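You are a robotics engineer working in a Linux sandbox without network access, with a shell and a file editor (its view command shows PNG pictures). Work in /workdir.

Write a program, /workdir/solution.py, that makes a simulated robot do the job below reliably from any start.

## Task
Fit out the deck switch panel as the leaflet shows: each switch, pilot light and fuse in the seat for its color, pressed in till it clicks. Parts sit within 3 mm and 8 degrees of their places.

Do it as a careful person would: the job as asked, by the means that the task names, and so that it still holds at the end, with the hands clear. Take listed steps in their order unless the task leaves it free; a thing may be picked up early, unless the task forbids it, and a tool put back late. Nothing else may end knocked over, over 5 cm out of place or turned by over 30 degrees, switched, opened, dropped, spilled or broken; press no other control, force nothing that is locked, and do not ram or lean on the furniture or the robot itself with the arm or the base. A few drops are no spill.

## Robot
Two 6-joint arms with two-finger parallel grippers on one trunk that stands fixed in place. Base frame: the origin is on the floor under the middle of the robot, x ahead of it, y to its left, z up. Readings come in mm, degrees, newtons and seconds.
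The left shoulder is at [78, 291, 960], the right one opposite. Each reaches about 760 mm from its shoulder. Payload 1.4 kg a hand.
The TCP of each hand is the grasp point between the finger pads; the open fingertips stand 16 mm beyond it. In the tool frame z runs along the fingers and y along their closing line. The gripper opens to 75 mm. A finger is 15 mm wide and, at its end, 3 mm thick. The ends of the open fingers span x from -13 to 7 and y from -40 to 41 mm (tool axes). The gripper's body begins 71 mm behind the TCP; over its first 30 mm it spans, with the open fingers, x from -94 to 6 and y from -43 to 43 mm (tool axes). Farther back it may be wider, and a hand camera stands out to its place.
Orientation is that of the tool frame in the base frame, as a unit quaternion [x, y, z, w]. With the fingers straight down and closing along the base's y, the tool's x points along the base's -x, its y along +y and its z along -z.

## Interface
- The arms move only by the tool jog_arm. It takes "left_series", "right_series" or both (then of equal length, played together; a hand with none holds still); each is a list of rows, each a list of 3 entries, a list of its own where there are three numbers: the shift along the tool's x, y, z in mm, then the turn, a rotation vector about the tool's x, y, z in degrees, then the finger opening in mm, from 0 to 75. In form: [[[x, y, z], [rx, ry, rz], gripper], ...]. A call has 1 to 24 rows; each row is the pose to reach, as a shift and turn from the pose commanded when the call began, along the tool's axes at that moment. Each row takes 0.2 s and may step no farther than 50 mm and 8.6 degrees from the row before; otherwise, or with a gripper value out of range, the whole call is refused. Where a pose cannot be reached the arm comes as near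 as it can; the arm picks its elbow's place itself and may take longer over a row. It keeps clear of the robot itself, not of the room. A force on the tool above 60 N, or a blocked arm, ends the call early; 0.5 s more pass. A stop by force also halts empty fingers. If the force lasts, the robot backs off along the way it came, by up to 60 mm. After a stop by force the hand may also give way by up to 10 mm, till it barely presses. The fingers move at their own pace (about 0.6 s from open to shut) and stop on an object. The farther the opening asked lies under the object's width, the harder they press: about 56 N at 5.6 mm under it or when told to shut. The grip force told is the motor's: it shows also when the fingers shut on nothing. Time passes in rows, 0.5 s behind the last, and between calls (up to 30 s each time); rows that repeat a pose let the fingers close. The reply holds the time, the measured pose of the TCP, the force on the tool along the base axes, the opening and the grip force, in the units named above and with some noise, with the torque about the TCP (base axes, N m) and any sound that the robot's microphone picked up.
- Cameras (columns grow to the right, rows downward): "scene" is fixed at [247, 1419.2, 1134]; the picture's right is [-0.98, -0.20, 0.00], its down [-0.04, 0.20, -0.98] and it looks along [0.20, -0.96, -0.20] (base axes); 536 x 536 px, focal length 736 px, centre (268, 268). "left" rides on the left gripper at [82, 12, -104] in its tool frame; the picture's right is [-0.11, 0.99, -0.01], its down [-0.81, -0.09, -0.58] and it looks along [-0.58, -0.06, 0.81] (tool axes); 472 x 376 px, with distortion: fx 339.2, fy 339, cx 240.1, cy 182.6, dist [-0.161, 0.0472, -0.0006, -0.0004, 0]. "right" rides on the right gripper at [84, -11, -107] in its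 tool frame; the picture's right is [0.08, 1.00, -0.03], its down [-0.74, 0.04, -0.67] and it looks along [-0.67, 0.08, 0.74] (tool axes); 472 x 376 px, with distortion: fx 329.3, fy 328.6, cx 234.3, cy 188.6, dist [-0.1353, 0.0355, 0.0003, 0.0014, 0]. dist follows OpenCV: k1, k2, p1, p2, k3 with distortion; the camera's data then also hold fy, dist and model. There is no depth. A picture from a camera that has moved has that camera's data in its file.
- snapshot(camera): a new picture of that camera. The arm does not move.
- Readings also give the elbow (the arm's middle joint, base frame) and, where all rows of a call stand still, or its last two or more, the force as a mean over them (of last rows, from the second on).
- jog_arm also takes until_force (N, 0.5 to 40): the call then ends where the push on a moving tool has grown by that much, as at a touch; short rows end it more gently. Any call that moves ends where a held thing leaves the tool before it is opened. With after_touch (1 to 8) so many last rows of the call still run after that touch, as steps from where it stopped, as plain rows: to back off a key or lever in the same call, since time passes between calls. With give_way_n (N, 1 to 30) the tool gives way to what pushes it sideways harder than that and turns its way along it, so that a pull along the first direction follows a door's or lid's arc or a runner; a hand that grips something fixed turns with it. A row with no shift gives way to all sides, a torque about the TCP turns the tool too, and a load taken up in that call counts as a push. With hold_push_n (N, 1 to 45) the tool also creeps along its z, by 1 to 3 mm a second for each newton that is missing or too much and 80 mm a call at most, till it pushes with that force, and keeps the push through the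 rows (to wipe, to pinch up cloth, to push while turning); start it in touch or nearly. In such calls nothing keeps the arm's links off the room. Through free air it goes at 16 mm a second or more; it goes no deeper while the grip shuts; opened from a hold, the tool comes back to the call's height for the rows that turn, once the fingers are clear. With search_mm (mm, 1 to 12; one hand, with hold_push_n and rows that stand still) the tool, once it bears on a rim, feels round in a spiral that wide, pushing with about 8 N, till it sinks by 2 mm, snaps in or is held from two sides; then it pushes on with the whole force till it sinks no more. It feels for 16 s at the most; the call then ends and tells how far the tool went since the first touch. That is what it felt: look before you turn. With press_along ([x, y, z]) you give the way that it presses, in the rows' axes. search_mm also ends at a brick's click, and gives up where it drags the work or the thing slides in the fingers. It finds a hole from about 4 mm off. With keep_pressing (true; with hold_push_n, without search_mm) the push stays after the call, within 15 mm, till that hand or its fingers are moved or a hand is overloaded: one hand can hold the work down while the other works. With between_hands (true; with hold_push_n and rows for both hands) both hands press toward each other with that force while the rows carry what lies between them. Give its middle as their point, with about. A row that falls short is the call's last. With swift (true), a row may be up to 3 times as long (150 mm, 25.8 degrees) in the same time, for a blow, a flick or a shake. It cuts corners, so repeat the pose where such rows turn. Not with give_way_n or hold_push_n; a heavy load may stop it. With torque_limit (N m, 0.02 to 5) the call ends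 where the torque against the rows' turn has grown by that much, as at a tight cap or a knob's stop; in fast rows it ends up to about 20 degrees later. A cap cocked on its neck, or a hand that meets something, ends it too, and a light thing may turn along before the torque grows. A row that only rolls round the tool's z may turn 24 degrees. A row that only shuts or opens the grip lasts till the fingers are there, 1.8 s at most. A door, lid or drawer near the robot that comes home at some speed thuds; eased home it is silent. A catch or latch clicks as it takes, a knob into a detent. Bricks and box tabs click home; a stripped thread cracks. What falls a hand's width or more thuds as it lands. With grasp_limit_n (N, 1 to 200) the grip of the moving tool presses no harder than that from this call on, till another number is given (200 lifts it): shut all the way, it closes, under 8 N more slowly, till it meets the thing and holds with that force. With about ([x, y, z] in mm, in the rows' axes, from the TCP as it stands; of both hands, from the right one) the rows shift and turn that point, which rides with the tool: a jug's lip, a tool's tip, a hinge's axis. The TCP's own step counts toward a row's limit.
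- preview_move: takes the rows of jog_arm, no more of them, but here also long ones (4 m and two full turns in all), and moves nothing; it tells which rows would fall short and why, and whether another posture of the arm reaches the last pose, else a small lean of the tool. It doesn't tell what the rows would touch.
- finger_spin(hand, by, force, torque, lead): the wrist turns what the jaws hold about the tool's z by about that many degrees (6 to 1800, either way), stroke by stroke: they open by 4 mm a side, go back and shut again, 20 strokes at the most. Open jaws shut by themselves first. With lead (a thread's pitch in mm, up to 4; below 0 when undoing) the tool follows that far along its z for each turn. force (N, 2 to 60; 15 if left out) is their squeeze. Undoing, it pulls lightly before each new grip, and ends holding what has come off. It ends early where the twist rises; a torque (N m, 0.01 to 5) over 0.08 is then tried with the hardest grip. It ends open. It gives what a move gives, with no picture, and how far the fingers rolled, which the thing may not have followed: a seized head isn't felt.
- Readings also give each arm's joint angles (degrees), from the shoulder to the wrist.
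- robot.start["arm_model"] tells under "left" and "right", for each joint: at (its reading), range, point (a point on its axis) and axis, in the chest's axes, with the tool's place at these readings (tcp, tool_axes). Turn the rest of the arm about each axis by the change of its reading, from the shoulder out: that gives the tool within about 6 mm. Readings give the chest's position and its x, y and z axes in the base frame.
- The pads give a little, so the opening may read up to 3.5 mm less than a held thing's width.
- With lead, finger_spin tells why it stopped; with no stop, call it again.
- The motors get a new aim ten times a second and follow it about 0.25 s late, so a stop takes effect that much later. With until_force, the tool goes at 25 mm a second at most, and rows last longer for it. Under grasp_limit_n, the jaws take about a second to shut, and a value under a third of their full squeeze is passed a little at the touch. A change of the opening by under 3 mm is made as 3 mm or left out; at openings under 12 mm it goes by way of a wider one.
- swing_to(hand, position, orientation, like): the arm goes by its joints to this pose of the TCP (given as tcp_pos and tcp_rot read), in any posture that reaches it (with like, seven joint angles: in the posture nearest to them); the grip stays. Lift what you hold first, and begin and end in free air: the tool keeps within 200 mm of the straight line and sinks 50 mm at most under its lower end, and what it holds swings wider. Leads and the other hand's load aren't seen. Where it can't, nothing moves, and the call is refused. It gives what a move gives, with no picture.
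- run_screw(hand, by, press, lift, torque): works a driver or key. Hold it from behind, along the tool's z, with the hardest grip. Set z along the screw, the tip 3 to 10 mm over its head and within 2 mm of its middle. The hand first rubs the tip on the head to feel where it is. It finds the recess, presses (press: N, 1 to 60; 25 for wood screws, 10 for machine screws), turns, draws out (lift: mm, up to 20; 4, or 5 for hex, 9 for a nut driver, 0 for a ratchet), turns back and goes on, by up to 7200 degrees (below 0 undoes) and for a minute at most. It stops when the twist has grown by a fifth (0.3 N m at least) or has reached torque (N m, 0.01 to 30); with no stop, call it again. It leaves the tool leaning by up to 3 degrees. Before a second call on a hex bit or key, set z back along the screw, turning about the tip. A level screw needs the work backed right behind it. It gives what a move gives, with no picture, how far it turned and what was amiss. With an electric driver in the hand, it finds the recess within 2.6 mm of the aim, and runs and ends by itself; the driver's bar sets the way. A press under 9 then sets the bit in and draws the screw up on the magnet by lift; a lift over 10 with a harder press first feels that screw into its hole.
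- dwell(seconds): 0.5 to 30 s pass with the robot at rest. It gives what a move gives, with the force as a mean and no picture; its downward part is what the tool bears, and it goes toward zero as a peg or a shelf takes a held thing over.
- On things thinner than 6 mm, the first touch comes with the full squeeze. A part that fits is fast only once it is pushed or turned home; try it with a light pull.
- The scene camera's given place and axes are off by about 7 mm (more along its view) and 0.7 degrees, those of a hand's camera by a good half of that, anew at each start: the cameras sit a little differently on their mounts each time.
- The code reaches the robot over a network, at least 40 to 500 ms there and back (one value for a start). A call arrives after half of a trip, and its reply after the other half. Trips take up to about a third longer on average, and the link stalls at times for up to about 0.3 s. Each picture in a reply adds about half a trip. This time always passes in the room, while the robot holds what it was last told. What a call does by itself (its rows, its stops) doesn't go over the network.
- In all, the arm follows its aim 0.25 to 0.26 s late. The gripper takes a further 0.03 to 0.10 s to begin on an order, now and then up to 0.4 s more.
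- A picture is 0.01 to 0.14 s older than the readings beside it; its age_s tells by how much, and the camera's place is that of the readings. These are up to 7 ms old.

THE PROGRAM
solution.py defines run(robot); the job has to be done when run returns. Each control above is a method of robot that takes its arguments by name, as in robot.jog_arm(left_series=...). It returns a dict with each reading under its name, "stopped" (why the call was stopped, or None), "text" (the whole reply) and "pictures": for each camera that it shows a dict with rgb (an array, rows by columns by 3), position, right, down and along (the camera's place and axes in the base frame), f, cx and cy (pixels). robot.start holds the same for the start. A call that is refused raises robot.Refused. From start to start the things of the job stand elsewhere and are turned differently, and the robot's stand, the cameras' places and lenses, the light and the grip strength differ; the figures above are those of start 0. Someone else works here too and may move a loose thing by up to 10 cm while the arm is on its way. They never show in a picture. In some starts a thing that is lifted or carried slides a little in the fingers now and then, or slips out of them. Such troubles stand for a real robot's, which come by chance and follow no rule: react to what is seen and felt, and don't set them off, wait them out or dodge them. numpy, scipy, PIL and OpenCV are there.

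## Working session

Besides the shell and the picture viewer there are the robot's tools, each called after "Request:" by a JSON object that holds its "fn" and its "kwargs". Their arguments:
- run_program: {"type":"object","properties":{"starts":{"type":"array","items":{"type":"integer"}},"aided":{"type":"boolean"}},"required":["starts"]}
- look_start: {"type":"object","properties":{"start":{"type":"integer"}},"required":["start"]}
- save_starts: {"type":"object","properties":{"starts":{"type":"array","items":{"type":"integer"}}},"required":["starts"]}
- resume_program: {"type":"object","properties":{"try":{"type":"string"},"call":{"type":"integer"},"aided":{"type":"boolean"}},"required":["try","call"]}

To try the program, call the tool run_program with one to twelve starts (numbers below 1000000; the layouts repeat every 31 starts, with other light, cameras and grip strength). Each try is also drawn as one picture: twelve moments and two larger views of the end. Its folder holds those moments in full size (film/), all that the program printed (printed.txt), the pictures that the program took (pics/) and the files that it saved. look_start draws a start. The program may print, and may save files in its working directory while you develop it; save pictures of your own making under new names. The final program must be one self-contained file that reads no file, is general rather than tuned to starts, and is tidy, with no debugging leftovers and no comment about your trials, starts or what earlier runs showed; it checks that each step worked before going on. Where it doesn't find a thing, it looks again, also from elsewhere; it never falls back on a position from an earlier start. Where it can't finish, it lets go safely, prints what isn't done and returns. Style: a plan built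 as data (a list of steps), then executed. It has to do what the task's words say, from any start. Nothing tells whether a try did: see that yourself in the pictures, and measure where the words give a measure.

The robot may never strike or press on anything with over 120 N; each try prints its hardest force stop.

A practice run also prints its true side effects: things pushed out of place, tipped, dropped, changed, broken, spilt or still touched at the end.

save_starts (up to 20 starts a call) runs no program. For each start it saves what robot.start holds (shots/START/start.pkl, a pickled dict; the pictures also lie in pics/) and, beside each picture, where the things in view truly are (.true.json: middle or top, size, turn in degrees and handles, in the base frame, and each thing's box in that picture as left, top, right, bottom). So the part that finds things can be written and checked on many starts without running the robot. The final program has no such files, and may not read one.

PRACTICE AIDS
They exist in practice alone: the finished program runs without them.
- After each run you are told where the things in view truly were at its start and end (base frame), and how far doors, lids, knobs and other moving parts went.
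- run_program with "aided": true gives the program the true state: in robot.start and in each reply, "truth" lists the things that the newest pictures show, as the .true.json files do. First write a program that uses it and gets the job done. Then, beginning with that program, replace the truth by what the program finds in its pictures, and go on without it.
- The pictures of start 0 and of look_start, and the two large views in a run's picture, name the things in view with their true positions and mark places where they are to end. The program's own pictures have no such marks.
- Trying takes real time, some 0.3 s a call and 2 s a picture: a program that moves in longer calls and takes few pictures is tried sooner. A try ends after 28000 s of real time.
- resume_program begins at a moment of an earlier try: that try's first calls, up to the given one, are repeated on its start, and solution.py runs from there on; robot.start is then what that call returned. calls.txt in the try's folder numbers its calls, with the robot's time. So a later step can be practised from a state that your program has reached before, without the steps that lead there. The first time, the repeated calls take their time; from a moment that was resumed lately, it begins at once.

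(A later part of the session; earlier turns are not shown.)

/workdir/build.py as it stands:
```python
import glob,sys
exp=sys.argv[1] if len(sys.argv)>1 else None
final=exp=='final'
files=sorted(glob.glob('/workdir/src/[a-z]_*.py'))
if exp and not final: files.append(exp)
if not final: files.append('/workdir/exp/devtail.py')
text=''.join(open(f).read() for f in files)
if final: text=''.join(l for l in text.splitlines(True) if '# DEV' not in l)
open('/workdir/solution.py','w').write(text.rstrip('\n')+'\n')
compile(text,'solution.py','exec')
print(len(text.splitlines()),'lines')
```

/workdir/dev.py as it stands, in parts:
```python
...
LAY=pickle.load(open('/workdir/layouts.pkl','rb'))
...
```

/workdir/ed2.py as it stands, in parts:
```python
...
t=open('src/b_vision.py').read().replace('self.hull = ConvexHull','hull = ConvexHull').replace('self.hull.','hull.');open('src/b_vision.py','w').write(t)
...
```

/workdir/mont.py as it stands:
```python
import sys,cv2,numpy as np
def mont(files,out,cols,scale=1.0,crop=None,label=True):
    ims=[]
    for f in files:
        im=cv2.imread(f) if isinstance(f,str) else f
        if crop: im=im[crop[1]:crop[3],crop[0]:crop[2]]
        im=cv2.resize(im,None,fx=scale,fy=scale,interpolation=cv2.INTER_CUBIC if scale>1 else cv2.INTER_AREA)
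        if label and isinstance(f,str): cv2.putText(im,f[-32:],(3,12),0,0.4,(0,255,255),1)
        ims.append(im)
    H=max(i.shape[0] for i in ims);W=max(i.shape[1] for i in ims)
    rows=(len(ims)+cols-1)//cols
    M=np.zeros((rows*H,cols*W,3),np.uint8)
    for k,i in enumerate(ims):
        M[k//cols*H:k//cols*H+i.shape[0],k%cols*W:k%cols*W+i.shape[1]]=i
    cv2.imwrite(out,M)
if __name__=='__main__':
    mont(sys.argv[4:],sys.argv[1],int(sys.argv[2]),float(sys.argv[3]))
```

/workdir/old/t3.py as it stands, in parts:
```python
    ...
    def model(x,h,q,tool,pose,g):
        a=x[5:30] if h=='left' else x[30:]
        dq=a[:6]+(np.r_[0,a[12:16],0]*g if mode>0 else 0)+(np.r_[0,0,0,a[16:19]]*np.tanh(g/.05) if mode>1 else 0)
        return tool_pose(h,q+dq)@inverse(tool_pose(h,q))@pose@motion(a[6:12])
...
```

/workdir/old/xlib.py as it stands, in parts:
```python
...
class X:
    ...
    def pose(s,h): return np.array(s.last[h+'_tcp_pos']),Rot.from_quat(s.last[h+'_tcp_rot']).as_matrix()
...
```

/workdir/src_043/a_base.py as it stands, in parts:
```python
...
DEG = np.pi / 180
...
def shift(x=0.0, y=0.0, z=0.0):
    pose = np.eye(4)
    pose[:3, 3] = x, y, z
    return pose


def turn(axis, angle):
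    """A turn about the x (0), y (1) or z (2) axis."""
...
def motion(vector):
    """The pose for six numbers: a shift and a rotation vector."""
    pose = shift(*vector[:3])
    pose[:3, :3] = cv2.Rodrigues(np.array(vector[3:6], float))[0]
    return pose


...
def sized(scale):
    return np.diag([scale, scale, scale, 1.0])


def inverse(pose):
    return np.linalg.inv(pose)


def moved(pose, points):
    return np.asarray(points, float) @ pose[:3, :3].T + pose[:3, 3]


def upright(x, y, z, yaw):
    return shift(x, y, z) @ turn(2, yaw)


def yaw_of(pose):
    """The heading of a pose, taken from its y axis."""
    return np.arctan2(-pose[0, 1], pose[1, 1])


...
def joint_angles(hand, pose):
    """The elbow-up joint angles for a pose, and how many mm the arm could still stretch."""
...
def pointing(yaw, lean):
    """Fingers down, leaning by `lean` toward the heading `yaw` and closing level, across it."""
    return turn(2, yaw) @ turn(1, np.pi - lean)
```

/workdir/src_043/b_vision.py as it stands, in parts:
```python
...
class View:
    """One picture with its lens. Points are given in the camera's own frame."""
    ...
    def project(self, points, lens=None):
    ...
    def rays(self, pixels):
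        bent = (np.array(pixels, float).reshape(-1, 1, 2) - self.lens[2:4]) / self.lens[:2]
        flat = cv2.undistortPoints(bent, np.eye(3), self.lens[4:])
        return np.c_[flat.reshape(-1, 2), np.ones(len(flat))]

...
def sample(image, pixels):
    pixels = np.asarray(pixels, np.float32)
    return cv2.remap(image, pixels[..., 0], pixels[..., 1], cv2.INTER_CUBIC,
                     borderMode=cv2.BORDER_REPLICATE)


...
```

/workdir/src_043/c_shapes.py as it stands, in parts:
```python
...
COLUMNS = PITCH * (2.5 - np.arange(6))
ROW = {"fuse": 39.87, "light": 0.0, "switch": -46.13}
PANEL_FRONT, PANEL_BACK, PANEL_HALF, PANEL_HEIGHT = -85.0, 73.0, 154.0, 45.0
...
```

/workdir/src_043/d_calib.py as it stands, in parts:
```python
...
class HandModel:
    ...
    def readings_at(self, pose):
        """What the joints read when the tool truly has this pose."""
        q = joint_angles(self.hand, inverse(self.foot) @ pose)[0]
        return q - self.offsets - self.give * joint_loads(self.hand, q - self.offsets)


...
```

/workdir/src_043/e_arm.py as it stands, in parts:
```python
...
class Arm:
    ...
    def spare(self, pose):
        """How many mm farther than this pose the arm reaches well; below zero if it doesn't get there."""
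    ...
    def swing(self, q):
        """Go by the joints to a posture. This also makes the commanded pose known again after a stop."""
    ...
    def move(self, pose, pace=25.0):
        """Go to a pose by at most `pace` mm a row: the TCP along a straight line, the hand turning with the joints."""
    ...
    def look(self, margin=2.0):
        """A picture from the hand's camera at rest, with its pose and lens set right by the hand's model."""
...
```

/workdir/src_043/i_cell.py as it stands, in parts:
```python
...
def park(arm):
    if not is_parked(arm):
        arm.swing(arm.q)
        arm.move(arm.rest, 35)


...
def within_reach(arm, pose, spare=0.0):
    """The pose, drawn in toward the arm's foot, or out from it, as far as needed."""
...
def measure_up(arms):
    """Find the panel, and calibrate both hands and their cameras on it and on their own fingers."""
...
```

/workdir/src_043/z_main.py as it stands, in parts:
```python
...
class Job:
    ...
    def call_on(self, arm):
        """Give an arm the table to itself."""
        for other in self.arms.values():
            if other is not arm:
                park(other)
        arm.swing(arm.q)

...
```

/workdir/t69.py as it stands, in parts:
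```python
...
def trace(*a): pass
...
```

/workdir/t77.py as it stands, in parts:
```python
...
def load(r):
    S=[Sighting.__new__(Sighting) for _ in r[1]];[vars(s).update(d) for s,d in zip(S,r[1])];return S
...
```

View /workdir/v/a.png

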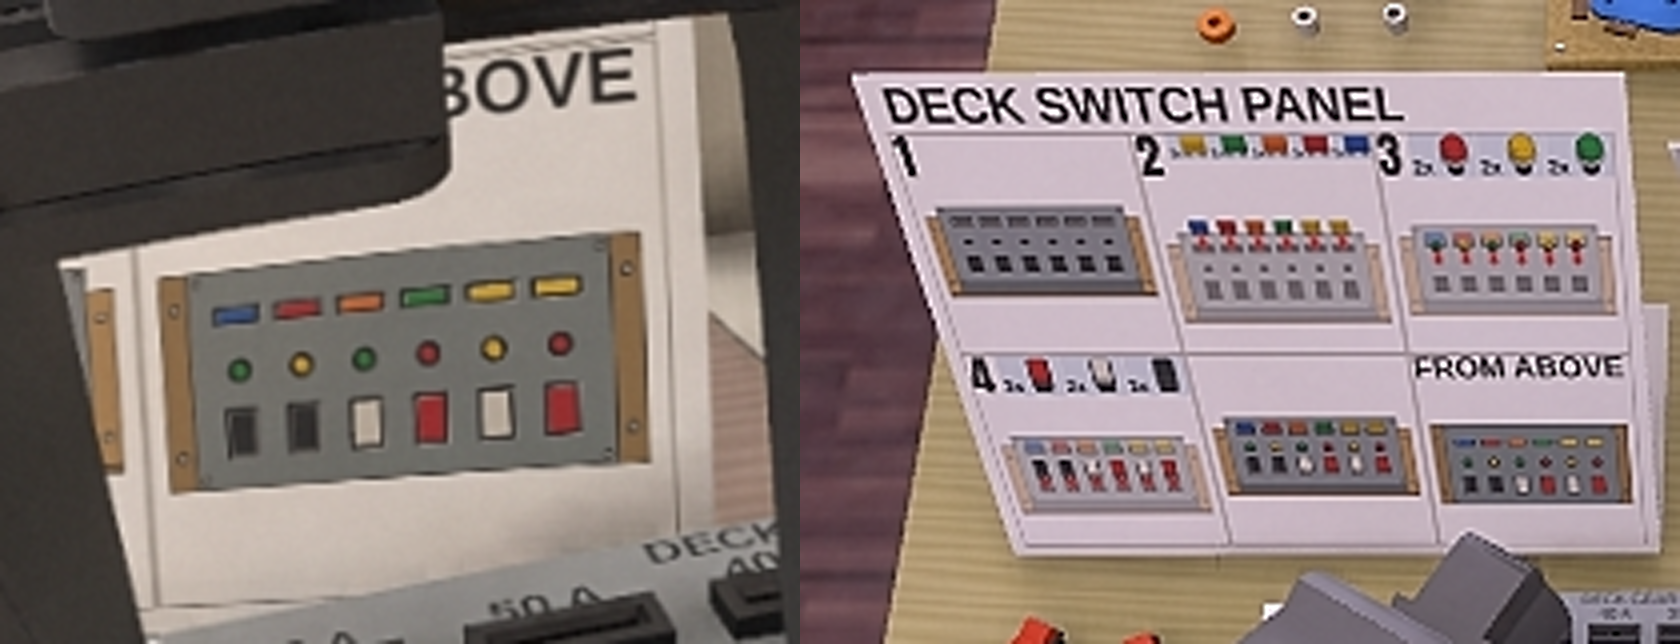

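```bash
cd /workdir && cat > u2.py <<'E'
exec(open('dev.py').read())
j=json.load(open('runs/004_start1/pics/021_left.json'))
print(j)
pts=np.array([(236,315),(296,309),(359,303),(425,297),(491,291),(557,286),(240,369),(301,364),(364,358),(428,353),(494,348),(561,343),(243,432),(303,428),(367,423),(431,418),(497,413),(563,408),(186,276),(611,233),(619,463),(199,490),(159,278),(640,231),(651,461),(172,492)],float)
px=np.array([339,375])-((pts+.5)/4-.5)
obj=np.array([(ROW[k],y,0) for k in ROW for y in COLUMNS],float)
j['rgb']=cv2.imread('runs/004_start1/pics/021_left.png')[...,::-1]
v=View(j)
r=v.rays(px)[:,:2]
ok,rv,tv=cv2.solvePnP(obj,np.ascontiguousarray(r[:18]),np.eye(3),None)
P=motion(np.r_[tv.ravel(),rv.ravel()])
print(np.abs(v.project(moved(P,obj))-px[:18]).max())
print((v.pose@P)[:3,:3], np.degrees(np.arcsin((v.pose@P)[2,2])))
for s in (.3,.35,.4): print(s,moved(v.pose,P[:3,3]*s))
B=inverse(P);e=B[:3,3]
for ray in v.rays(px[18:]):
    d=B[:3,:3]@ray;print(e-d*e[2]/d[2])
print(LAY[1]['panel'] if 'panel' in LAY[1] else LAY[1].keys())
E
python u2.py
```

```text
{'position': [412.4, 162.1, 908.7], 'right': [0.1132, 0.9859, 0.123], 'down': [0.6212, -0.1668, 0.7656], 'along': [0.7755, -0.0103, -0.6313], 'f': 306.5, 'cx': 241.0, 'cy': 188.4, 'fy': 307.1, 'dist': [-0.1619, 0.0429, -0.0003, -0.0015, 0], 'model': 'radial', 'age_s': 0.05}
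0.37206455428977847
[[ 0.49  0.24 -0.84]
 [-0.11  0.97  0.21]
 [ 0.86 -0.01  0.5 ]] 30.229996674713743
0.3 [665.81 144.98 809.44]
0.35 [708.05 142.12 792.89]
0.4 [750.28 139.27 776.35]
[ 72.77 154.03   0.  ]
[  73.66 -156.32    0.  ]
[ -86.01 -155.05    0.  ]
[-85.72 154.51   0.  ]
[ 73.73 175.33   0.  ]
[  73.56 -176.32    0.  ]
[ -85.78 -177.36    0.  ]
[-85.63 176.04   0.  ]
(np.float64(554.0), np.float64(100.0), -2)
```

```bash
cd /workdir && cat > u3.py <<'E'
exec(open('dev.py').read())
def pattern(cell):
    x,y=np.meshgrid(np.arange(-120,121,cell),np.arange(-192,193,cell),indexing='ij')
    dark=(x>PANEL_FRONT)&(x<PANEL_BACK)&(np.abs(y)<176)
    return np.float32(~dark)
ims=[]
for s in range(31):
    d=pickle.load(open(f'shots/{s}/start.pkl','rb'));v=View(d['pictures']['scene'])
    th=json.load(open(f'shots/{s}/pics/000_scene.true.json'))['things']
    table=min(t['foot_top_z'][0] for t in th)
    px,py,pyaw=LAY[s]['panel']
    best=[]
    for yaw,dx in itertools.product(range(-45,31,5),range(80,300,15)):
        F=upright(px+dx,py+60,table+62,yaw*DEG)@turn(1,-60*DEG)@sized(.32)
        xs,ys=np.arange(-150,151,6.),np.arange(-700,701,6.)
        g=np.stack(np.broadcast_arrays(xs[:,None],ys[None],0),-1)
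        plan=sample(v.rgb,v.project(moved(inverse(v.pose)@F,g)))
        m=cv2.matchTemplate(np.ascontiguousarray(plan.min(2)),pattern(6.),cv2.TM_CCOEFF_NORMED)
        m=(m[:,:-66]+m[:,66:])/2
        i,j=np.unravel_index(m.argmax(),m.shape)
        best.append((m[i,j],yaw,moved(F,[xs[i+20],ys[j+32],0]),plan[i:i+41,j:j+131]))
    b=max(best,key=lambda b:b[0])
    print(s,'%.2f'%b[0],b[1],b[2].round(),'h',round(b[2][2]-table),'panel',px,py,pyaw,'rel',moved(inverse(upright(px,py,0,pyaw*DEG)),b[2])[:2].round(),b[1]-pyaw)
    ims.append(np.uint8(b[3].clip(0,255))[::-1,::-1,::-1].copy())
mont(ims,'v/a.png',6,1.6)
E
python u3.py
```

```text
0 0.78 -15 [692. 251. 798.] h 54 panel 548.0 156.0 6 rel [154.  80.] -21
1 0.77 -20 [703. 143. 810.] h 62 panel 554.0 100.0 -2 rel [147.  48.] -18
2 0.77 10 [689. 198. 811.] h 65 panel 552.0 196.0 4 rel [137.  -7.] 6
3 0.61 0 [792. 141. 808.] h 67 panel 544.0 46.0 -2 rel [244. 104.] 2
4 0.76 10 [827.  63. 813.] h 70 panel 588.0 26.0 -6 rel [234.  62.] 16
5 0.70 0 [739. 151. 804.] h 60 panel 540.0 58.0 0 rel [199.  93.] 0
6 0.55 15 [731. 128. 799.] h 60 panel 556.0 90.0 0 rel [175.  38.] 15
7 0.50 -10 [723. 153. 795.] h 54 panel 552.0 58.0 -6 rel [160. 113.] -4
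8 0.55 0 [642. 211. 800.] h 65 panel 560.0 116.0 4 rel [88. 89.] -4
9 0.79 5 [792. 186. 796.] h 64 panel 548.0 106.0 6 rel [251.  54.] -1
10 0.45 -5 [769. -30. 798.] h 64 panel 598.0 -94.0 -6 rel [164.  82.] 1
11 0.58 -5 [681.  72. 800.] h 65 panel 546.0 88.0 0 rel [135. -16.] -5
12 0.52 5 [837. 219. 803.] h 60 panel 566.0 124.0 8 rel [282.  56.] -3
13 0.55 0 [781. 162. 811.] h 70 panel 576.0 134.0 4 rel [206.  14.] -4
14 0.57 0 [614. 205. 798.] h 62 panel 534.0 110.0 4 rel [86. 89.] -4
15 0.75 5 [785.  94. 815.] h 67 panel 584.0 18.0 -4 rel [196.  90.] 9
16 0.59 0 [838.  99. 806.] h 62 panel 578.0 4.0 -6 rel [249. 122.] 6
17 0.83 -5 [812. 162. 793.] h 54 panel 554.0 74.0 0 rel [258.  88.] -5
18 0.83 -20 [742.  94. 800.] h 55 panel 590.0 30.0 -4 rel [147.  74.] -16
19 0.66 5 [856. 120. 808.] h 70 panel 594.0 26.0 -4 rel [255. 112.] 9
20 0.64 15 [781. 197. 810.] h 62 panel 558.0 110.0 4 rel [228.  71.] 11
21 0.80 5 [814. 123. 814.] h 67 panel 554.0 28.0 -6 rel [248. 122.] 11
22 0.65 -10 [756. 185. 791.] h 54 panel 510.0 90.0 0 rel [246.  95.] -10
23 0.55 -10 [836. 131. 797.] h 54 panel 590.0 36.0 -4 rel [239. 112.] -6
24 0.61 5 [689.  20. 801.] h 69 panel 546.0 122.0 4 rel [ 136. -111.] 1
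25 0.81 0 [798.  73. 815.] h 69 panel 594.0 60.0 -6 rel [201.  34.] 6
26 0.84 -10 [721. 118. 801.] h 54 panel 572.0 64.0 -2 rel [147.  59.] -8
27 0.57 -15 [779. 183. 801.] h 55 panel 574.0 88.0 -2 rel [202. 102.] -13
28 0.81 -5 [858.  93. 799.] h 69 panel 562.0 8.0 -8 rel [281. 126.] 3
29 0.58 5 [685. 222. 804.] h 67 panel 560.0 132.0 4 rel [131.  81.] 1
30 0.79 -20 [709. 197. 797.] h 62 panel 542.0 104.0 2 rel [170.  87.] -22
```

View /workdir/v/a.png

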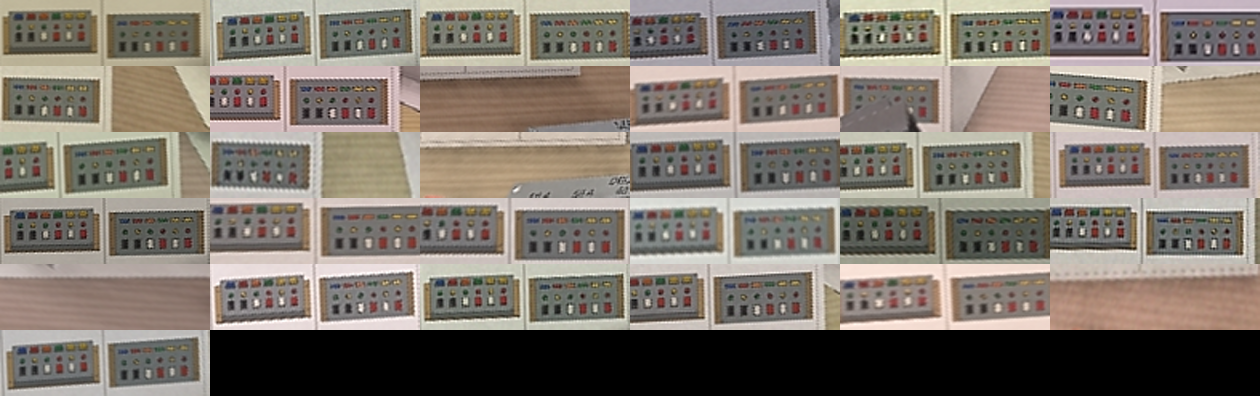

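```bash
cd /workdir && cat > exp/h1.py <<'E'
def run(robot):
    job=Job(robot);arm=job.arms['left']
    job.arms['right'].swing(job.arms['right'].model.readings_at(job.arms['right'].rest))
    bench=measure_up([arm])
    job.call_on(arm)
    for x,y in ((150,70),(175,110),(175,40),(140,0),(140,140)):
        spot=moved(bench.frame,[x,y,0]);spot[2]=bench.table+62
        tool=pointing(yaw_of(bench.frame)-10*DEG,78*DEG)
        pose=shift(*spot-moved(tool,[-130,0,75]))@tool
        trace(x,y,arm.spare(pose),joint_angles('left',pose)[0]/DEG)
        arm.move(within_reach(arm,pose),30)
        arm.look(3)
    park(arm)
E
python build.py exp/h1.py
```

```text
2222 lines
```

Request:
{"fn": "run_program", "kwargs": {"starts": [0,1,2,8,11,14,19,24,26,28,29,30]}}

```text
start 0: the program ran to its end; ended at 125 s after 52 calls; force stops 1, the hardest at 101 N; side effects: none; picture: runs/044_start0/film.png
truly, at the start (base frame, mm): rocker switch middle [506.0, 458.0, 762.0], turned -120.0 degrees; pilot light middle [388.0, -318.0, 764.0], turned 148.0 degrees; fuse middle [498.0, -135.0, 769.0], turned 100.0 degrees; rocker switch middle [540.0, 400.0, 762.0], turned 75.0 degrees; pilot light middle [375.0, -238.0, 764.0], turned 132.0 degrees; fuse middle [557.0, -125.0, 769.0], turned -76.0 degrees; rocker switch middle [377.0, 490.0, 762.0], turned -101.0 degrees; pilot light middle [447.0, -308.0, 764.0], turned -94.0 degrees; fuse middle [570.0, -204.0, 769.0], turned -80.0 degrees; rocker switch middle [357.0, 418.0, 762.0], turned -106.0 degrees; pilot light middle [419.0, -149.0, 764.0], turned -66.0 degrees; fuse middle [512.0, -214.0, 769.0], turned -80.0 degrees; rocker switch middle [509.0, 538.0, 762.0], turned 86.0 degrees; pilot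 light middle [433.0, -228.0, 764.0], turned -104.0 degrees; fuse middle [526.0, -294.0, 769.0], turned 100.0 degrees; rocker switch middle [423.0, 328.0, 762.0], turned -73.0 degrees
truly, at the end (base frame, mm): rocker switch middle [506.0, 458.0, 762.0], turned -120.0 degrees; pilot light middle [388.0, -318.0, 764.0], turned 148.0 degrees; fuse middle [498.0, -135.0, 769.0], turned 100.0 degrees; rocker switch middle [540.0, 400.0, 762.0], turned 75.0 degrees; pilot light middle [375.0, -238.0, 764.0], turned 132.0 degrees; fuse middle [557.0, -125.0, 769.0], turned -76.0 degrees; rocker switch middle [377.0, 490.0, 762.0], turned -101.0 degrees; pilot light middle [447.0, -308.0, 764.0], turned -94.0 degrees; fuse middle [570.0, -204.0, 769.0], turned -80.0 degrees; rocker switch middle [357.0, 418.0, 762.0], turned -106.0 degrees; pilot light middle [419.0, -149.0, 764.0], turned -66.0 degrees; fuse middle [512.0, -214.0, 769.0], turned -80.0 degrees; rocker switch middle [509.0, 538.0, 762.0], turned 86.0 degrees; pilot light middle [433.0, -228.0, 764.0], turned -104.0 degrees; fuse middle [526.0, -294.0, 769.0], turned 100.0 degrees; rocker switch middle [423.0, 328.0, 762.0], turned -73.0 degrees
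CRASH Setback('stopped in row 17 (left hand): the force on the tool passed its limit at 101 N (the readings are from after the stop); the commanded pose is now the measured one')
real 104 s cpu 8

start 1: the program ran to its end; ended at 143 s after 55 calls; force stops 1, the hardest at 62 N; side effects: none; picture: runs/044_start1/film.png
truly, at the start (base frame, mm): rocker switch middle [558.0, 408.0, 764.0], turned 82.0 degrees; pilot light middle [426.0, -321.0, 766.0], turned -133.0 degrees; fuse middle [575.0, -155.0, 770.0], turned -81.0 degrees; rocker switch middle [400.0, 300.0, 764.0], turned -93.0 degrees; pilot light middle [477.0, -313.0, 766.0], turned -121.0 degrees; fuse middle [586.0, -224.0, 770.0], turned 99.0 degrees; rocker switch middle [491.0, 363.0, 764.0], turned 95.0 degrees; pilot light middle [455.0, -174.0, 766.0], turned -21.0 degrees; fuse middle [535.0, -232.0, 770.0], turned 99.0 degrees; rocker switch middle [338.0, 310.0, 764.0], turned -51.0 degrees; pilot light middle [415.0, -252.0, 766.0], turned 140.0 degrees; fuse middle [546.0, -302.0, 770.0], turned -81.0 degrees; rocker switch middle [361.0, 202.0, 764.0], turned -114.0 degrees; pilot light middle [404.0, -182.0, 766.0], turned 34.0 degrees; fuse middle [597.0, -294.0, 770.0], turned -81.0 degrees; rocker switch middle [382.0, 461.0, 764.0], turned -108.0 degrees
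truly, at the end (base frame, mm): rocker switch middle [558.0, 408.0, 764.0], turned 82.0 degrees; pilot light middle [426.0, -321.0, 766.0], turned -133.0 degrees; fuse middle [575.0, -155.0, 770.0], turned -81.0 degrees; rocker switch middle [400.0, 300.0, 764.0], turned -93.0 degrees; pilot light middle [477.0, -313.0, 766.0], turned -121.0 degrees; fuse middle [586.0, -224.0, 770.0], turned 99.0 degrees; rocker switch middle [491.0, 363.0, 764.0], turned 95.0 degrees; pilot light middle [455.0, -174.0, 766.0], turned -21.0 degrees; fuse middle [535.0, -232.0, 770.0], turned 99.0 degrees; rocker switch middle [338.0, 310.0, 764.0], turned -51.0 degrees; pilot light middle [415.0, -252.0, 766.0], turned 140.0 degrees; fuse middle [546.0, -302.0, 770.0], turned -81.0 degrees; rocker switch middle [361.0, 202.0, 764.0], turned -114.0 degrees; pilot light middle [404.0, -182.0, 766.0], turned 34.0 degrees; fuse middle [597.0, -294.0, 770.0], turned -81.0 degrees; rocker switch middle [382.0, 461.0, 764.0], turned -108.0 degrees
CRASH Setback('stopped in row 21 (left hand): the force on the tool passed its limit at 62 N (the readings are from after the stop); the commanded pose is now the measured one')
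real 114 s cpu 8

start 2: the program ran to its end; ended at 134 s after 54 calls; force stops 1, the hardest at 88 N; side effects: the hand isn't clear of sp switch0; picture: runs/044_start2/film.png
truly, at the start (base frame, mm): rocker switch middle [415.0, 288.0, 762.0], turned -64.0 degrees; pilot light middle [456.0, -217.0, 764.0], turned 17.0 degrees; fuse middle [574.0, -133.0, 768.0], turned 96.0 degrees; rocker switch middle [340.0, 400.0, 762.0], turned 132.0 degrees; pilot light middle [402.0, -223.0, 764.0], turned -10.0 degrees; fuse middle [521.0, -138.0, 768.0], turned -84.0 degrees; rocker switch middle [499.0, 516.0, 762.0], turned 62.0 degrees; pilot light middle [410.0, -295.0, 764.0], turned -64.0 degrees; fuse middle [588.0, -277.0, 768.0], turned 96.0 degrees; rocker switch middle [444.0, 453.0, 762.0], turned -106.0 degrees; pilot light middle [395.0, -150.0, 764.0], turned -97.0 degrees; fuse middle [528.0, -210.0, 768.0], turned 96.0 degrees; rocker switch middle [553.0, 434.0, 762.0], turned -75.0 degrees; pilot light middle [463.0, -290.0, 764.0], turned -125.0 degrees; fuse middle [581.0, -205.0, 768.0], turned -84.0 degrees; rocker switch middle [487.0, 291.0, 762.0], turned -116.0 degrees
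truly, at the end (base frame, mm): rocker switch middle [444.0, 298.0, 762.0], turned -65.0 degrees; pilot light middle [456.0, -217.0, 764.0], turned 17.0 degrees; fuse middle [574.0, -133.0, 768.0], turned 96.0 degrees; rocker switch middle [340.0, 400.0, 762.0], turned 132.0 degrees; pilot light middle [402.0, -223.0, 764.0], turned -10.0 degrees; fuse middle [521.0, -138.0, 768.0], turned -84.0 degrees; rocker switch middle [499.0, 516.0, 762.0], turned 62.0 degrees; pilot light middle [410.0, -295.0, 764.0], turned -64.0 degrees; fuse middle [588.0, -277.0, 768.0], turned 96.0 degrees; rocker switch middle [444.0, 453.0, 762.0], turned -106.0 degrees; pilot light middle [395.0, -150.0, 764.0], turned -97.0 degrees; fuse middle [528.0, -210.0, 768.0], turned 96.0 degrees; rocker switch middle [553.0, 434.0, 762.0], turned -75.0 degrees; pilot light middle [463.0, -290.0, 764.0], turned -125.0 degrees; fuse middle [581.0, -205.0, 768.0], turned -84.0 degrees; rocker switch middle [487.0, 291.0, 762.0], turned -116.0 degrees
CRASH Setback('stopped in row 22 (left hand): the force on the tool passed its limit at 88 N (the readings are from after the stop); the commanded pose is now the measured one')
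real 109 s cpu 8

start 8: the program ran to its end; ended at 127 s after 53 calls; force stops 1, the hardest at 60 N; side effects: none; picture: runs/044_start8/film.png
truly, at the start (base frame, mm): rocker switch middle [497.0, 521.0, 751.0], turned 62.0 degrees; pilot light middle [493.0, -173.0, 753.0], turned 32.0 degrees; fuse middle [700.0, -278.0, 757.0], turned 106.0 degrees; rocker switch middle [403.0, 482.0, 751.0], turned -80.0 degrees; pilot light middle [524.0, -316.0, 753.0], turned 81.0 degrees; fuse middle [632.0, -218.0, 757.0], turned -82.0 degrees; rocker switch middle [483.0, 318.0, 751.0], turned 127.0 degrees; pilot light middle [561.0, -233.0, 753.0], turned -163.0 degrees; fuse middle [670.0, -135.0, 757.0], turned 102.0 degrees; rocker switch middle [348.0, 269.0, 751.0], turned -71.0 degrees; pilot light middle [508.0, -245.0, 753.0], turned 68.0 degrees; fuse middle [685.0, -207.0, 757.0], turned -78.0 degrees; rocker switch middle [336.0, 210.0, 751.0], turned -77.0 degrees; pilot light middle [545.0, -162.0, 753.0], turned 67.0 degrees; fuse middle [617.0, -146.0, 757.0], turned -82.0 degrees; rocker switch middle [528.0, 465.0, 751.0], turned -105.0 degrees
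truly, at the end (base frame, mm): rocker switch middle [497.0, 521.0, 751.0], turned 62.0 degrees; pilot light middle [493.0, -173.0, 753.0], turned 32.0 degrees; fuse middle [700.0, -278.0, 757.0], turned 106.0 degrees; rocker switch middle [403.0, 482.0, 751.0], turned -80.0 degrees; pilot light middle [524.0, -316.0, 753.0], turned 81.0 degrees; fuse middle [632.0, -218.0, 757.0], turned -82.0 degrees; rocker switch middle [571.0, 363.0, 751.0], turned 129.0 degrees; pilot light middle [561.0, -233.0, 753.0], turned -163.0 degrees; fuse middle [670.0, -135.0, 757.0], turned 102.0 degrees; rocker switch middle [348.0, 269.0, 751.0], turned -71.0 degrees; pilot light middle [508.0, -245.0, 753.0], turned 68.0 degrees; fuse middle [685.0, -207.0, 757.0], turned -78.0 degrees; rocker switch middle [336.0, 210.0, 751.0], turned -77.0 degrees; pilot light middle [545.0, -162.0, 753.0], turned 67.0 degrees; fuse middle [617.0, -146.0, 757.0], turned -82.0 degrees; rocker switch middle [528.0, 465.0, 751.0], turned -105.0 degrees
CRASH Setback('stopped in row 17 (left hand): the force on the tool passed its limit at 60 N (the readings are from after the stop); the commanded pose is now the measured one')
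real 108 s cpu 8

start 11: the program ran to its end; ended at 111 s after 52 calls; force stops 1, the hardest at 72 N; side effects: none; picture: runs/044_start11/film.png
truly, at the start (base frame, mm): rocker switch middle [463.0, 353.0, 751.0], turned -108.0 degrees; pilot light middle [455.0, -223.0, 753.0], turned -164.0 degrees; fuse middle [647.0, -196.0, 757.0], turned -60.0 degrees; rocker switch middle [439.0, 460.0, 751.0], turned -126.0 degrees; pilot light middle [491.0, -286.0, 753.0], turned -12.0 degrees; fuse middle [683.0, -259.0, 757.0], turned 120.0 degrees; rocker switch middle [523.0, 299.0, 751.0], turned 73.0 degrees; pilot light middle [501.0, -196.0, 753.0], turned 27.0 degrees; fuse middle [600.0, -223.0, 757.0], turned 116.0 degrees; rocker switch middle [352.0, 280.0, 751.0], turned -80.0 degrees; pilot light middle [574.0, -322.0, 753.0], turned -111.0 degrees; fuse middle [564.0, -160.0, 757.0], turned -60.0 degrees; rocker switch middle [440.0, 261.0, 751.0], turned -50.0 degrees; pilot light middle [537.0, -259.0, 753.0], turned 93.0 degrees; fuse middle [610.0, -133.0, 757.0], turned -60.0 degrees; rocker switch middle [626.0, 435.0, 751.0], turned 117.0 degrees
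truly, at the end (base frame, mm): rocker switch middle [463.0, 353.0, 751.0], turned -108.0 degrees; pilot light middle [455.0, -223.0, 753.0], turned -164.0 degrees; fuse middle [647.0, -196.0, 757.0], turned -60.0 degrees; rocker switch middle [439.0, 460.0, 751.0], turned -126.0 degrees; pilot light middle [491.0, -286.0, 753.0], turned -12.0 degrees; fuse middle [683.0, -259.0, 757.0], turned 120.0 degrees; rocker switch middle [523.0, 299.0, 751.0], turned 73.0 degrees; pilot light middle [501.0, -196.0, 753.0], turned 27.0 degrees; fuse middle [600.0, -223.0, 757.0], turned 116.0 degrees; rocker switch middle [352.0, 280.0, 751.0], turned -80.0 degrees; pilot light middle [574.0, -322.0, 753.0], turned -111.0 degrees; fuse middle [564.0, -160.0, 757.0], turned -60.0 degrees; rocker switch middle [440.0, 261.0, 751.0], turned -50.0 degrees; pilot light middle [537.0, -259.0, 753.0], turned 93.0 degrees; fuse middle [610.0, -133.0, 757.0], turned -60.0 degrees; rocker switch middle [626.0, 435.0, 751.0], turned 117.0 degrees
CRASH Setback('stopped in row 19 (left hand): the force on the tool passed its limit at 72 N (the readings are from after the stop); the commanded pose is now the measured one')
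real 98 s cpu 8

start 14: the program ran to its end; ended at 123 s after 52 calls; force stops 1, the hardest at 62 N; side effects: none; picture: runs/044_start14/film.png
truly, at the start (base frame, mm): rocker switch middle [592.0, 491.0, 753.0], turned 62.0 degrees; pilot light middle [473.0, -216.0, 756.0], turned -177.0 degrees; fuse middle [552.0, -219.0, 760.0], turned -93.0 degrees; rocker switch middle [318.0, 370.0, 753.0], turned -114.0 degrees; pilot light middle [476.0, -136.0, 756.0], turned -123.0 degrees; fuse middle [610.0, -222.0, 760.0], turned 87.0 degrees; rocker switch middle [521.0, 400.0, 753.0], turned 103.0 degrees; pilot light middle [414.0, -213.0, 756.0], turned -161.0 degrees; fuse middle [607.0, -302.0, 760.0], turned -93.0 degrees; rocker switch middle [374.0, 286.0, 753.0], turned -123.0 degrees; pilot light middle [411.0, -292.0, 756.0], turned 56.0 degrees; fuse middle [556.0, -140.0, 760.0], turned -89.0 degrees; rocker switch middle [377.0, 425.0, 753.0], turned -83.0 degrees; pilot light middle [418.0, -134.0, 756.0], turned -81.0 degrees; fuse middle [614.0, -143.0, 760.0], turned 84.0 degrees; rocker switch middle [593.0, 374.0, 753.0], turned -94.0 degrees
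truly, at the end (base frame, mm): rocker switch middle [592.0, 491.0, 753.0], turned 62.0 degrees; pilot light middle [473.0, -216.0, 756.0], turned -177.0 degrees; fuse middle [552.0, -219.0, 760.0], turned -93.0 degrees; rocker switch middle [318.0, 370.0, 753.0], turned -114.0 degrees; pilot light middle [476.0, -136.0, 756.0], turned -123.0 degrees; fuse middle [610.0, -222.0, 760.0], turned 87.0 degrees; pilot light middle [414.0, -213.0, 756.0], turned -161.0 degrees; fuse middle [607.0, -302.0, 760.0], turned -93.0 degrees; rocker switch middle [374.0, 286.0, 753.0], turned -123.0 degrees; pilot light middle [411.0, -292.0, 756.0], turned 56.0 degrees; fuse middle [556.0, -140.0, 760.0], turned -89.0 degrees; rocker switch middle [377.0, 425.0, 753.0], turned -83.0 degrees; pilot light middle [418.0, -134.0, 756.0], turned -81.0 degrees; fuse middle [614.0, -143.0, 760.0], turned 84.0 degrees; rocker switch middle [593.0, 374.0, 753.0], turned -94.0 degrees; pilot light middle [469.0, -295.0, 756.0], turned -107.0 degrees
CRASH Setback('stopped in row 17 (left hand): the force on the tool passed its limit at 62 N (the readings are from after the stop); the commanded pose is now the measured one')
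real 100 s cpu 8

start 19: the program ran to its end; ended at 135 s after 53 calls; force stops 1, the hardest at 100 N; side effects: none; picture: runs/044_start19/film.png
truly, at the start (base frame, mm): rocker switch middle [699.0, 345.0, 754.0], turned 120.0 degrees; pilot light middle [417.0, -336.0, 757.0], turned -165.0 degrees; fuse middle [615.0, -345.0, 761.0], turned 109.0 degrees; rocker switch middle [406.0, 255.0, 754.0], turned -49.0 degrees; pilot light middle [444.0, -247.0, 757.0], turned 144.0 degrees; fuse middle [563.0, -363.0, 761.0], turned -71.0 degrees; rocker switch middle [691.0, 238.0, 754.0], turned 60.0 degrees; pilot light middle [442.0, -406.0, 757.0], turned -54.0 degrees; fuse middle [590.0, -275.0, 761.0], turned -71.0 degrees; rocker switch middle [523.0, 252.0, 754.0], turned 122.0 degrees; pilot light middle [493.0, -388.0, 757.0], turned 102.0 degrees; fuse middle [514.0, -223.0, 761.0], turned -71.0 degrees; rocker switch middle [417.0, 429.0, 754.0], turned 108.0 degrees; pilot light middle [393.0, -265.0, 757.0], turned 136.0 degrees; fuse middle [539.0, -293.0, 761.0], turned 109.0 degrees; rocker switch middle [610.0, 366.0, 754.0], turned -116.0 degrees
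truly, at the end (base frame, mm): rocker switch middle [699.0, 345.0, 754.0], turned 120.0 degrees; pilot light middle [417.0, -336.0, 757.0], turned -165.0 degrees; fuse middle [615.0, -345.0, 761.0], turned 109.0 degrees; rocker switch middle [406.0, 255.0, 754.0], turned -49.0 degrees; pilot light middle [444.0, -247.0, 757.0], turned 144.0 degrees; fuse middle [563.0, -363.0, 761.0], turned -71.0 degrees; rocker switch middle [691.0, 238.0, 754.0], turned 60.0 degrees; pilot light middle [442.0, -406.0, 757.0], turned -54.0 degrees; fuse middle [590.0, -275.0, 761.0], turned -71.0 degrees; rocker switch middle [523.0, 252.0, 754.0], turned 122.0 degrees; pilot light middle [493.0, -388.0, 757.0], turned 102.0 degrees; fuse middle [514.0, -223.0, 761.0], turned -71.0 degrees; rocker switch middle [417.0, 429.0, 754.0], turned 108.0 degrees; pilot light middle [393.0, -265.0, 757.0], turned 136.0 degrees; fuse middle [539.0, -293.0, 761.0], turned 109.0 degrees; rocker switch middle [610.0, 366.0, 754.0], turned -116.0 degrees
CRASH Setback('stopped in row 21 (left hand): the force on the tool passed its limit at 100 N (the readings are from after the stop); the commanded pose is now the measured one')
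real 105 s cpu 8

start 24: the program ran to its end; ended at 125 s after 53 calls; force stops 1, the hardest at 60 N; side effects: none; picture: runs/044_start24/film.png
truly, at the start (base frame, mm): rocker switch middle [529.0, 440.0, 749.0], turned -51.0 degrees; pilot light middle [556.0, -243.0, 752.0], turned -120.0 degrees; fuse middle [698.0, -314.0, 756.0], turned -87.0 degrees; rocker switch middle [574.0, 378.0, 749.0], turned -110.0 degrees; pilot light middle [498.0, -246.0, 752.0], turned -153.0 degrees; fuse middle [635.0, -238.0, 756.0], turned 93.0 degrees; rocker switch middle [349.0, 448.0, 749.0], turned -128.0 degrees; pilot light middle [503.0, -325.0, 752.0], turned 118.0 degrees; fuse middle [640.0, -317.0, 756.0], turned 93.0 degrees; rocker switch middle [337.0, 389.0, 749.0], turned -104.0 degrees; pilot light middle [552.0, -164.0, 752.0], turned -89.0 degrees; fuse middle [631.0, -159.0, 756.0], turned 93.0 degrees; rocker switch middle [328.0, 329.0, 749.0], turned -69.0 degrees; pilot light middle [494.0, -167.0, 752.0], turned -111.0 degrees; fuse middle [693.0, -235.0, 756.0], turned 93.0 degrees; rocker switch middle [531.0, 539.0, 749.0], turned -119.0 degrees
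truly, at the end (base frame, mm): rocker switch middle [529.0, 440.0, 749.0], turned -51.0 degrees; pilot light middle [556.0, -243.0, 752.0], turned -120.0 degrees; fuse middle [698.0, -314.0, 756.0], turned -87.0 degrees; rocker switch middle [574.0, 378.0, 749.0], turned -110.0 degrees; pilot light middle [498.0, -246.0, 752.0], turned -153.0 degrees; fuse middle [635.0, -238.0, 756.0], turned 93.0 degrees; rocker switch middle [349.0, 448.0, 749.0], turned -128.0 degrees; pilot light middle [503.0, -325.0, 752.0], turned 118.0 degrees; fuse middle [640.0, -317.0, 756.0], turned 93.0 degrees; rocker switch middle [337.0, 389.0, 749.0], turned -104.0 degrees; pilot light middle [552.0, -164.0, 752.0], turned -89.0 degrees; fuse middle [631.0, -159.0, 756.0], turned 93.0 degrees; rocker switch middle [328.0, 329.0, 749.0], turned -69.0 degrees; pilot light middle [494.0, -167.0, 752.0], turned -111.0 degrees; fuse middle [693.0, -235.0, 756.0], turned 93.0 degrees; rocker switch middle [531.0, 539.0, 749.0], turned -119.0 degrees
CRASH Setback('stopped in row 18 (left hand): the force on the tool passed its limit at 60 N (the readings are from after the stop); the commanded pose is now the measured one')
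real 106 s cpu 8

start 26: the program ran to its end; ended at 115 s after 50 calls; force stops 1, the hardest at 72 N; side effects: none; picture: runs/044_start26/film.png
truly, at the start (base frame, mm): rocker switch middle [651.0, 344.0, 764.0], turned -81.0 degrees; pilot light middle [443.0, -212.0, 766.0], turned -39.0 degrees; fuse middle [622.0, -303.0, 770.0], turned 112.0 degrees; rocker switch middle [631.0, 431.0, 764.0], turned 67.0 degrees; pilot light middle [500.0, -352.0, 766.0], turned -64.0 degrees; fuse middle [593.0, -233.0, 770.0], turned 112.0 degrees; rocker switch middle [423.0, 459.0, 764.0], turned 27.0 degrees; pilot light middle [420.0, -303.0, 766.0], turned 33.0 degrees; fuse middle [513.0, -183.0, 770.0], turned 112.0 degrees; rocker switch middle [461.0, 320.0, 764.0], turned -72.0 degrees; pilot light middle [391.0, -232.0, 766.0], turned -59.0 degrees; fuse middle [565.0, -162.0, 770.0], turned -65.0 degrees; rocker switch middle [387.0, 309.0, 764.0], turned -111.0 degrees; pilot light middle [471.0, -282.0, 766.0], turned -20.0 degrees; fuse middle [570.0, -324.0, 770.0], turned 112.0 degrees; rocker switch middle [586.0, 383.0, 764.0], turned -87.0 degrees
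truly, at the end (base frame, mm): rocker switch middle [651.0, 344.0, 764.0], turned -81.0 degrees; pilot light middle [443.0, -212.0, 766.0], turned -39.0 degrees; fuse middle [622.0, -303.0, 770.0], turned 112.0 degrees; rocker switch middle [631.0, 431.0, 764.0], turned 67.0 degrees; pilot light middle [500.0, -352.0, 766.0], turned -64.0 degrees; fuse middle [593.0, -233.0, 770.0], turned 112.0 degrees; rocker switch middle [423.0, 459.0, 764.0], turned 27.0 degrees; pilot light middle [420.0, -303.0, 766.0], turned 33.0 degrees; fuse middle [513.0, -183.0, 770.0], turned 112.0 degrees; rocker switch middle [461.0, 320.0, 764.0], turned -72.0 degrees; pilot light middle [391.0, -232.0, 766.0], turned -59.0 degrees; fuse middle [565.0, -162.0, 770.0], turned -65.0 degrees; rocker switch middle [387.0, 309.0, 764.0], turned -111.0 degrees; pilot light middle [471.0, -282.0, 766.0], turned -20.0 degrees; fuse middle [570.0, -324.0, 770.0], turned 112.0 degrees; rocker switch middle [586.0, 383.0, 764.0], turned -87.0 degrees
CRASH Setback('stopped in row 19 (left hand): the force on the tool passed its limit at 72 N (the readings are from after the stop); the commanded pose is now the measured one')
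real 94 s cpu 8

start 28: the program ran to its end; ended at 140 s after 55 calls; force stops 1, the hardest at 73 N; side effects: none; picture: runs/044_start28/film.png
truly, at the start (base frame, mm): rocker switch middle [380.0, 192.0, 748.0], turned 92.0 degrees; pilot light middle [514.0, -409.0, 750.0], turned 51.0 degrees; fuse middle [592.0, -389.0, 755.0], turned -73.0 degrees; pilot light middle [437.0, -346.0, 750.0], turned 128.0 degrees; fuse middle [552.0, -233.0, 755.0], turned -75.0 degrees; rocker switch middle [398.0, 279.0, 748.0], turned 132.0 degrees; pilot light middle [457.0, -424.0, 750.0], turned -69.0 degrees; fuse middle [609.0, -218.0, 755.0], turned -75.0 degrees; rocker switch middle [499.0, 421.0, 748.0], turned 73.0 degrees; pilot light middle [474.0, -253.0, 750.0], turned -80.0 degrees; fuse middle [572.0, -311.0, 755.0], turned -75.0 degrees; rocker switch middle [398.0, 342.0, 748.0], turned -75.0 degrees; pilot light middle [417.0, -268.0, 750.0], turned -49.0 degrees; fuse middle [629.0, -296.0, 755.0], turned 105.0 degrees; rocker switch middle [512.0, 281.0, 748.0], turned -90.0 degrees; pilot light middle [494.0, -331.0, 750.0], turned 5.0 degrees
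truly, at the end (base frame, mm): rocker switch middle [380.0, 192.0, 748.0], turned 92.0 degrees; pilot light middle [514.0, -409.0, 750.0], turned 51.0 degrees; fuse middle [592.0, -389.0, 755.0], turned -73.0 degrees; rocker switch middle [619.0, 356.0, 748.0], turned 98.0 degrees; pilot light middle [437.0, -346.0, 750.0], turned 128.0 degrees; fuse middle [552.0, -233.0, 755.0], turned -75.0 degrees; rocker switch middle [398.0, 279.0, 748.0], turned 132.0 degrees; pilot light middle [457.0, -424.0, 750.0], turned -69.0 degrees; fuse middle [609.0, -218.0, 755.0], turned -75.0 degrees; rocker switch middle [499.0, 421.0, 748.0], turned 73.0 degrees; pilot light middle [474.0, -253.0, 750.0], turned -80.0 degrees; fuse middle [572.0, -311.0, 755.0], turned -75.0 degrees; rocker switch middle [398.0, 342.0, 748.0], turned -75.0 degrees; pilot light middle [417.0, -268.0, 750.0], turned -49.0 degrees; fuse middle [629.0, -296.0, 755.0], turned 105.0 degrees; rocker switch middle [512.0, 281.0, 748.0], turned -90.0 degrees
CRASH Setback('stopped in row 20 (left hand): the force on the tool passed its limit at 73 N (the readings are from after the stop); the commanded pose is now the measured one')
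real 113 s cpu 8

start 29: the program ran to its end; ended at 114 s after 50 calls; force stops 1, the hardest at 73 N; side effects: none; picture: runs/044_start29/film.png
truly, at the start (base frame, mm): rocker switch middle [522.0, 372.0, 755.0], turned 50.0 degrees; pilot light middle [435.0, -336.0, 757.0], turned 48.0 degrees; fuse middle [617.0, -226.0, 762.0], turned -81.0 degrees; rocker switch middle [454.0, 446.0, 755.0], turned -99.0 degrees; pilot light middle [493.0, -326.0, 757.0], turned -165.0 degrees; fuse middle [605.0, -147.0, 762.0], turned -82.0 degrees; rocker switch middle [386.0, 464.0, 755.0], turned -70.0 degrees; pilot light middle [410.0, -178.0, 757.0], turned 161.0 degrees; fuse middle [547.0, -156.0, 762.0], turned 99.0 degrees; rocker switch middle [640.0, 360.0, 755.0], turned 78.0 degrees; pilot light middle [423.0, -257.0, 757.0], turned -6.0 degrees; fuse middle [572.0, -314.0, 762.0], turned 99.0 degrees; rocker switch middle [373.0, 354.0, 755.0], turned -78.0 degrees; pilot light middle [480.0, -247.0, 757.0], turned -174.0 degrees; fuse middle [559.0, -235.0, 762.0], turned 99.0 degrees; rocker switch middle [592.0, 430.0, 755.0], turned -131.0 degrees
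truly, at the end (base frame, mm): pilot light middle [435.0, -336.0, 757.0], turned 48.0 degrees; fuse middle [617.0, -226.0, 762.0], turned -81.0 degrees; rocker switch middle [454.0, 446.0, 755.0], turned -99.0 degrees; pilot light middle [493.0, -326.0, 757.0], turned -165.0 degrees; fuse middle [605.0, -147.0, 762.0], turned -82.0 degrees; rocker switch middle [386.0, 464.0, 755.0], turned -70.0 degrees; pilot light middle [410.0, -178.0, 757.0], turned 161.0 degrees; fuse middle [547.0, -156.0, 762.0], turned 99.0 degrees; rocker switch middle [640.0, 360.0, 755.0], turned 78.0 degrees; pilot light middle [423.0, -257.0, 757.0], turned -6.0 degrees; fuse middle [572.0, -314.0, 762.0], turned 99.0 degrees; pilot light middle [480.0, -247.0, 757.0], turned -174.0 degrees; fuse middle [559.0, -235.0, 762.0], turned 99.0 degrees; rocker switch middle [592.0, 430.0, 755.0], turned -131.0 degrees; pilot light middle [468.0, -168.0, 757.0], turned 22.0 degrees; fuse middle [630.0, -305.0, 762.0], turned 99.0 degrees
CRASH Setback('stopped in row 18 (left hand): the force on the tool passed its limit at 73 N (the readings are from after the stop); the commanded pose is now the measured one')
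real 98 s cpu 8

start 30: the program ran to its end; ended at 126 s after 50 calls; force stops 1, the hardest at 110 N; side effects: none; picture: runs/044_start30/film.png
truly, at the start (base frame, mm): rocker switch middle [598.0, 339.0, 752.0], turned -113.0 degrees; pilot light middle [443.0, -334.0, 754.0], turned -139.0 degrees; fuse middle [612.0, -228.0, 758.0], turned -76.0 degrees; rocker switch middle [413.0, 229.0, 752.0], turned 126.0 degrees; pilot light middle [484.0, -250.0, 754.0], turned 38.0 degrees; fuse middle [558.0, -237.0, 758.0], turned -80.0 degrees; rocker switch middle [370.0, 299.0, 752.0], turned -55.0 degrees; pilot light middle [497.0, -324.0, 754.0], turned -1.0 degrees; fuse middle [599.0, -154.0, 758.0], turned 100.0 degrees; rocker switch middle [422.0, 498.0, 752.0], turned -115.0 degrees; pilot light middle [471.0, -176.0, 754.0], turned -94.0 degrees; fuse middle [625.0, -302.0, 758.0], turned -80.0 degrees; rocker switch middle [377.0, 400.0, 752.0], turned 65.0 degrees; pilot light middle [430.0, -260.0, 754.0], turned -14.0 degrees; fuse middle [545.0, -163.0, 758.0], turned -80.0 degrees; rocker switch middle [464.0, 389.0, 752.0], turned -65.0 degrees
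truly, at the end (base frame, mm): rocker switch middle [598.0, 339.0, 752.0], turned -113.0 degrees; pilot light middle [443.0, -334.0, 754.0], turned -139.0 degrees; fuse middle [612.0, -228.0, 758.0], turned -76.0 degrees; rocker switch middle [413.0, 229.0, 752.0], turned 126.0 degrees; pilot light middle [484.0, -250.0, 754.0], turned 38.0 degrees; fuse middle [558.0, -237.0, 758.0], turned -80.0 degrees; rocker switch middle [370.0, 299.0, 752.0], turned -55.0 degrees; pilot light middle [497.0, -324.0, 754.0], turned -1.0 degrees; fuse middle [599.0, -154.0, 758.0], turned 100.0 degrees; rocker switch middle [422.0, 498.0, 752.0], turned -115.0 degrees; pilot light middle [471.0, -176.0, 754.0], turned -94.0 degrees; fuse middle [625.0, -302.0, 758.0], turned -80.0 degrees; rocker switch middle [377.0, 400.0, 752.0], turned 65.0 degrees; pilot light middle [430.0, -260.0, 754.0], turned -14.0 degrees; fuse middle [545.0, -163.0, 758.0], turned -80.0 degrees; rocker switch middle [464.0, 389.0, 752.0], turned -65.0 degrees
CRASH Setback('stopped in row 18 (left hand): the force on the tool passed its limit at 110 N (the readings are from after the stop); the commanded pose is now the measured one')
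real 104 s cpu 8
```

```bash
cd /workdir && for s in 0 2 30; do cut -c1-200 runs/044_start$s/trace.txt | grep -v '^ ' | head -12; done; ls runs/044_start0/film; python mont.py v/a.png 2 0.9 $(ls runs/044_start0/film/* | tail -2)
```

```text
#5 search 6
#49 fingers 1.00 [-0.2 -0.1 -0.1] 19
#49 panel [537.  121.6 788.    0.1   1.1] 20 stray [array([0.3, 0.3, 0.2])]
#50 150 70 -1.0 [ 11.6  73.7 113.8 -85.4  97.4   1.6]
#51 !! jog_arm stopped in row 17 (left hand): the force on the tool passed its limit at 101 N (the readings are from after the stop); the commanded pose is now the measured one []
#52 !! CRASH Traceback (most recent call last):
<run_path>.Setback: stopped in row 17 (left hand): the force on the tool passed its limit at 101 N (the readings are from after the stop); the commanded pose is now the measured one

#5 search 6
#51 fingers 1.00 [ 0.2  0.6 -0.1] 19
#51 panel [565.2 103.2 786.    0.1   1. ] 20 stray [array([0.4, 0.3, 0.3])]
#52 150 70 145.70769436802618 [ 13.   74.4 105.7 -78.   97.5   1.6]
#53 !! jog_arm stopped in row 22 (left hand): the force on the tool passed its limit at 88 N (the readings are from after the stop); the commanded pose is now the measured one []
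#54 !! CRASH Traceback (most recent call last):
<run_path>.Setback: stopped in row 22 (left hand): the force on the tool passed its limit at 88 N (the readings are from after the stop); the commanded pose is now the measured one

#5 search 6
#47 fingers 1.00 [-0.   0.5 -0.2] 19
#47 panel [548.1 108.7 776.3   0.    1. ] 20 stray [array([0.3, 0.2, 0.3])]
#48 150 70 -1.0 [ 12.   76.1 107.7 -81.8  94.1   0.9]
#49 !! jog_arm stopped in row 18 (left hand): the force on the tool passed its limit at 110 N (the readings are from after the stop); the commanded pose is now the measured one []
#50 !! CRASH Traceback (most recent call last):
<run_path>.Setback: stopped in row 18 (left hand): the force on the tool passed its limit at 110 N (the readings are from after the stop); the commanded pose is now the measured one

00_0s.png
01_13s.png
02_20s.png
03_34s.png
04_53s.png
05_67s.png
06_72s.png
07_83s.png
08_98s.png
09_112s.png
10_118s.png
11_125s.png
```

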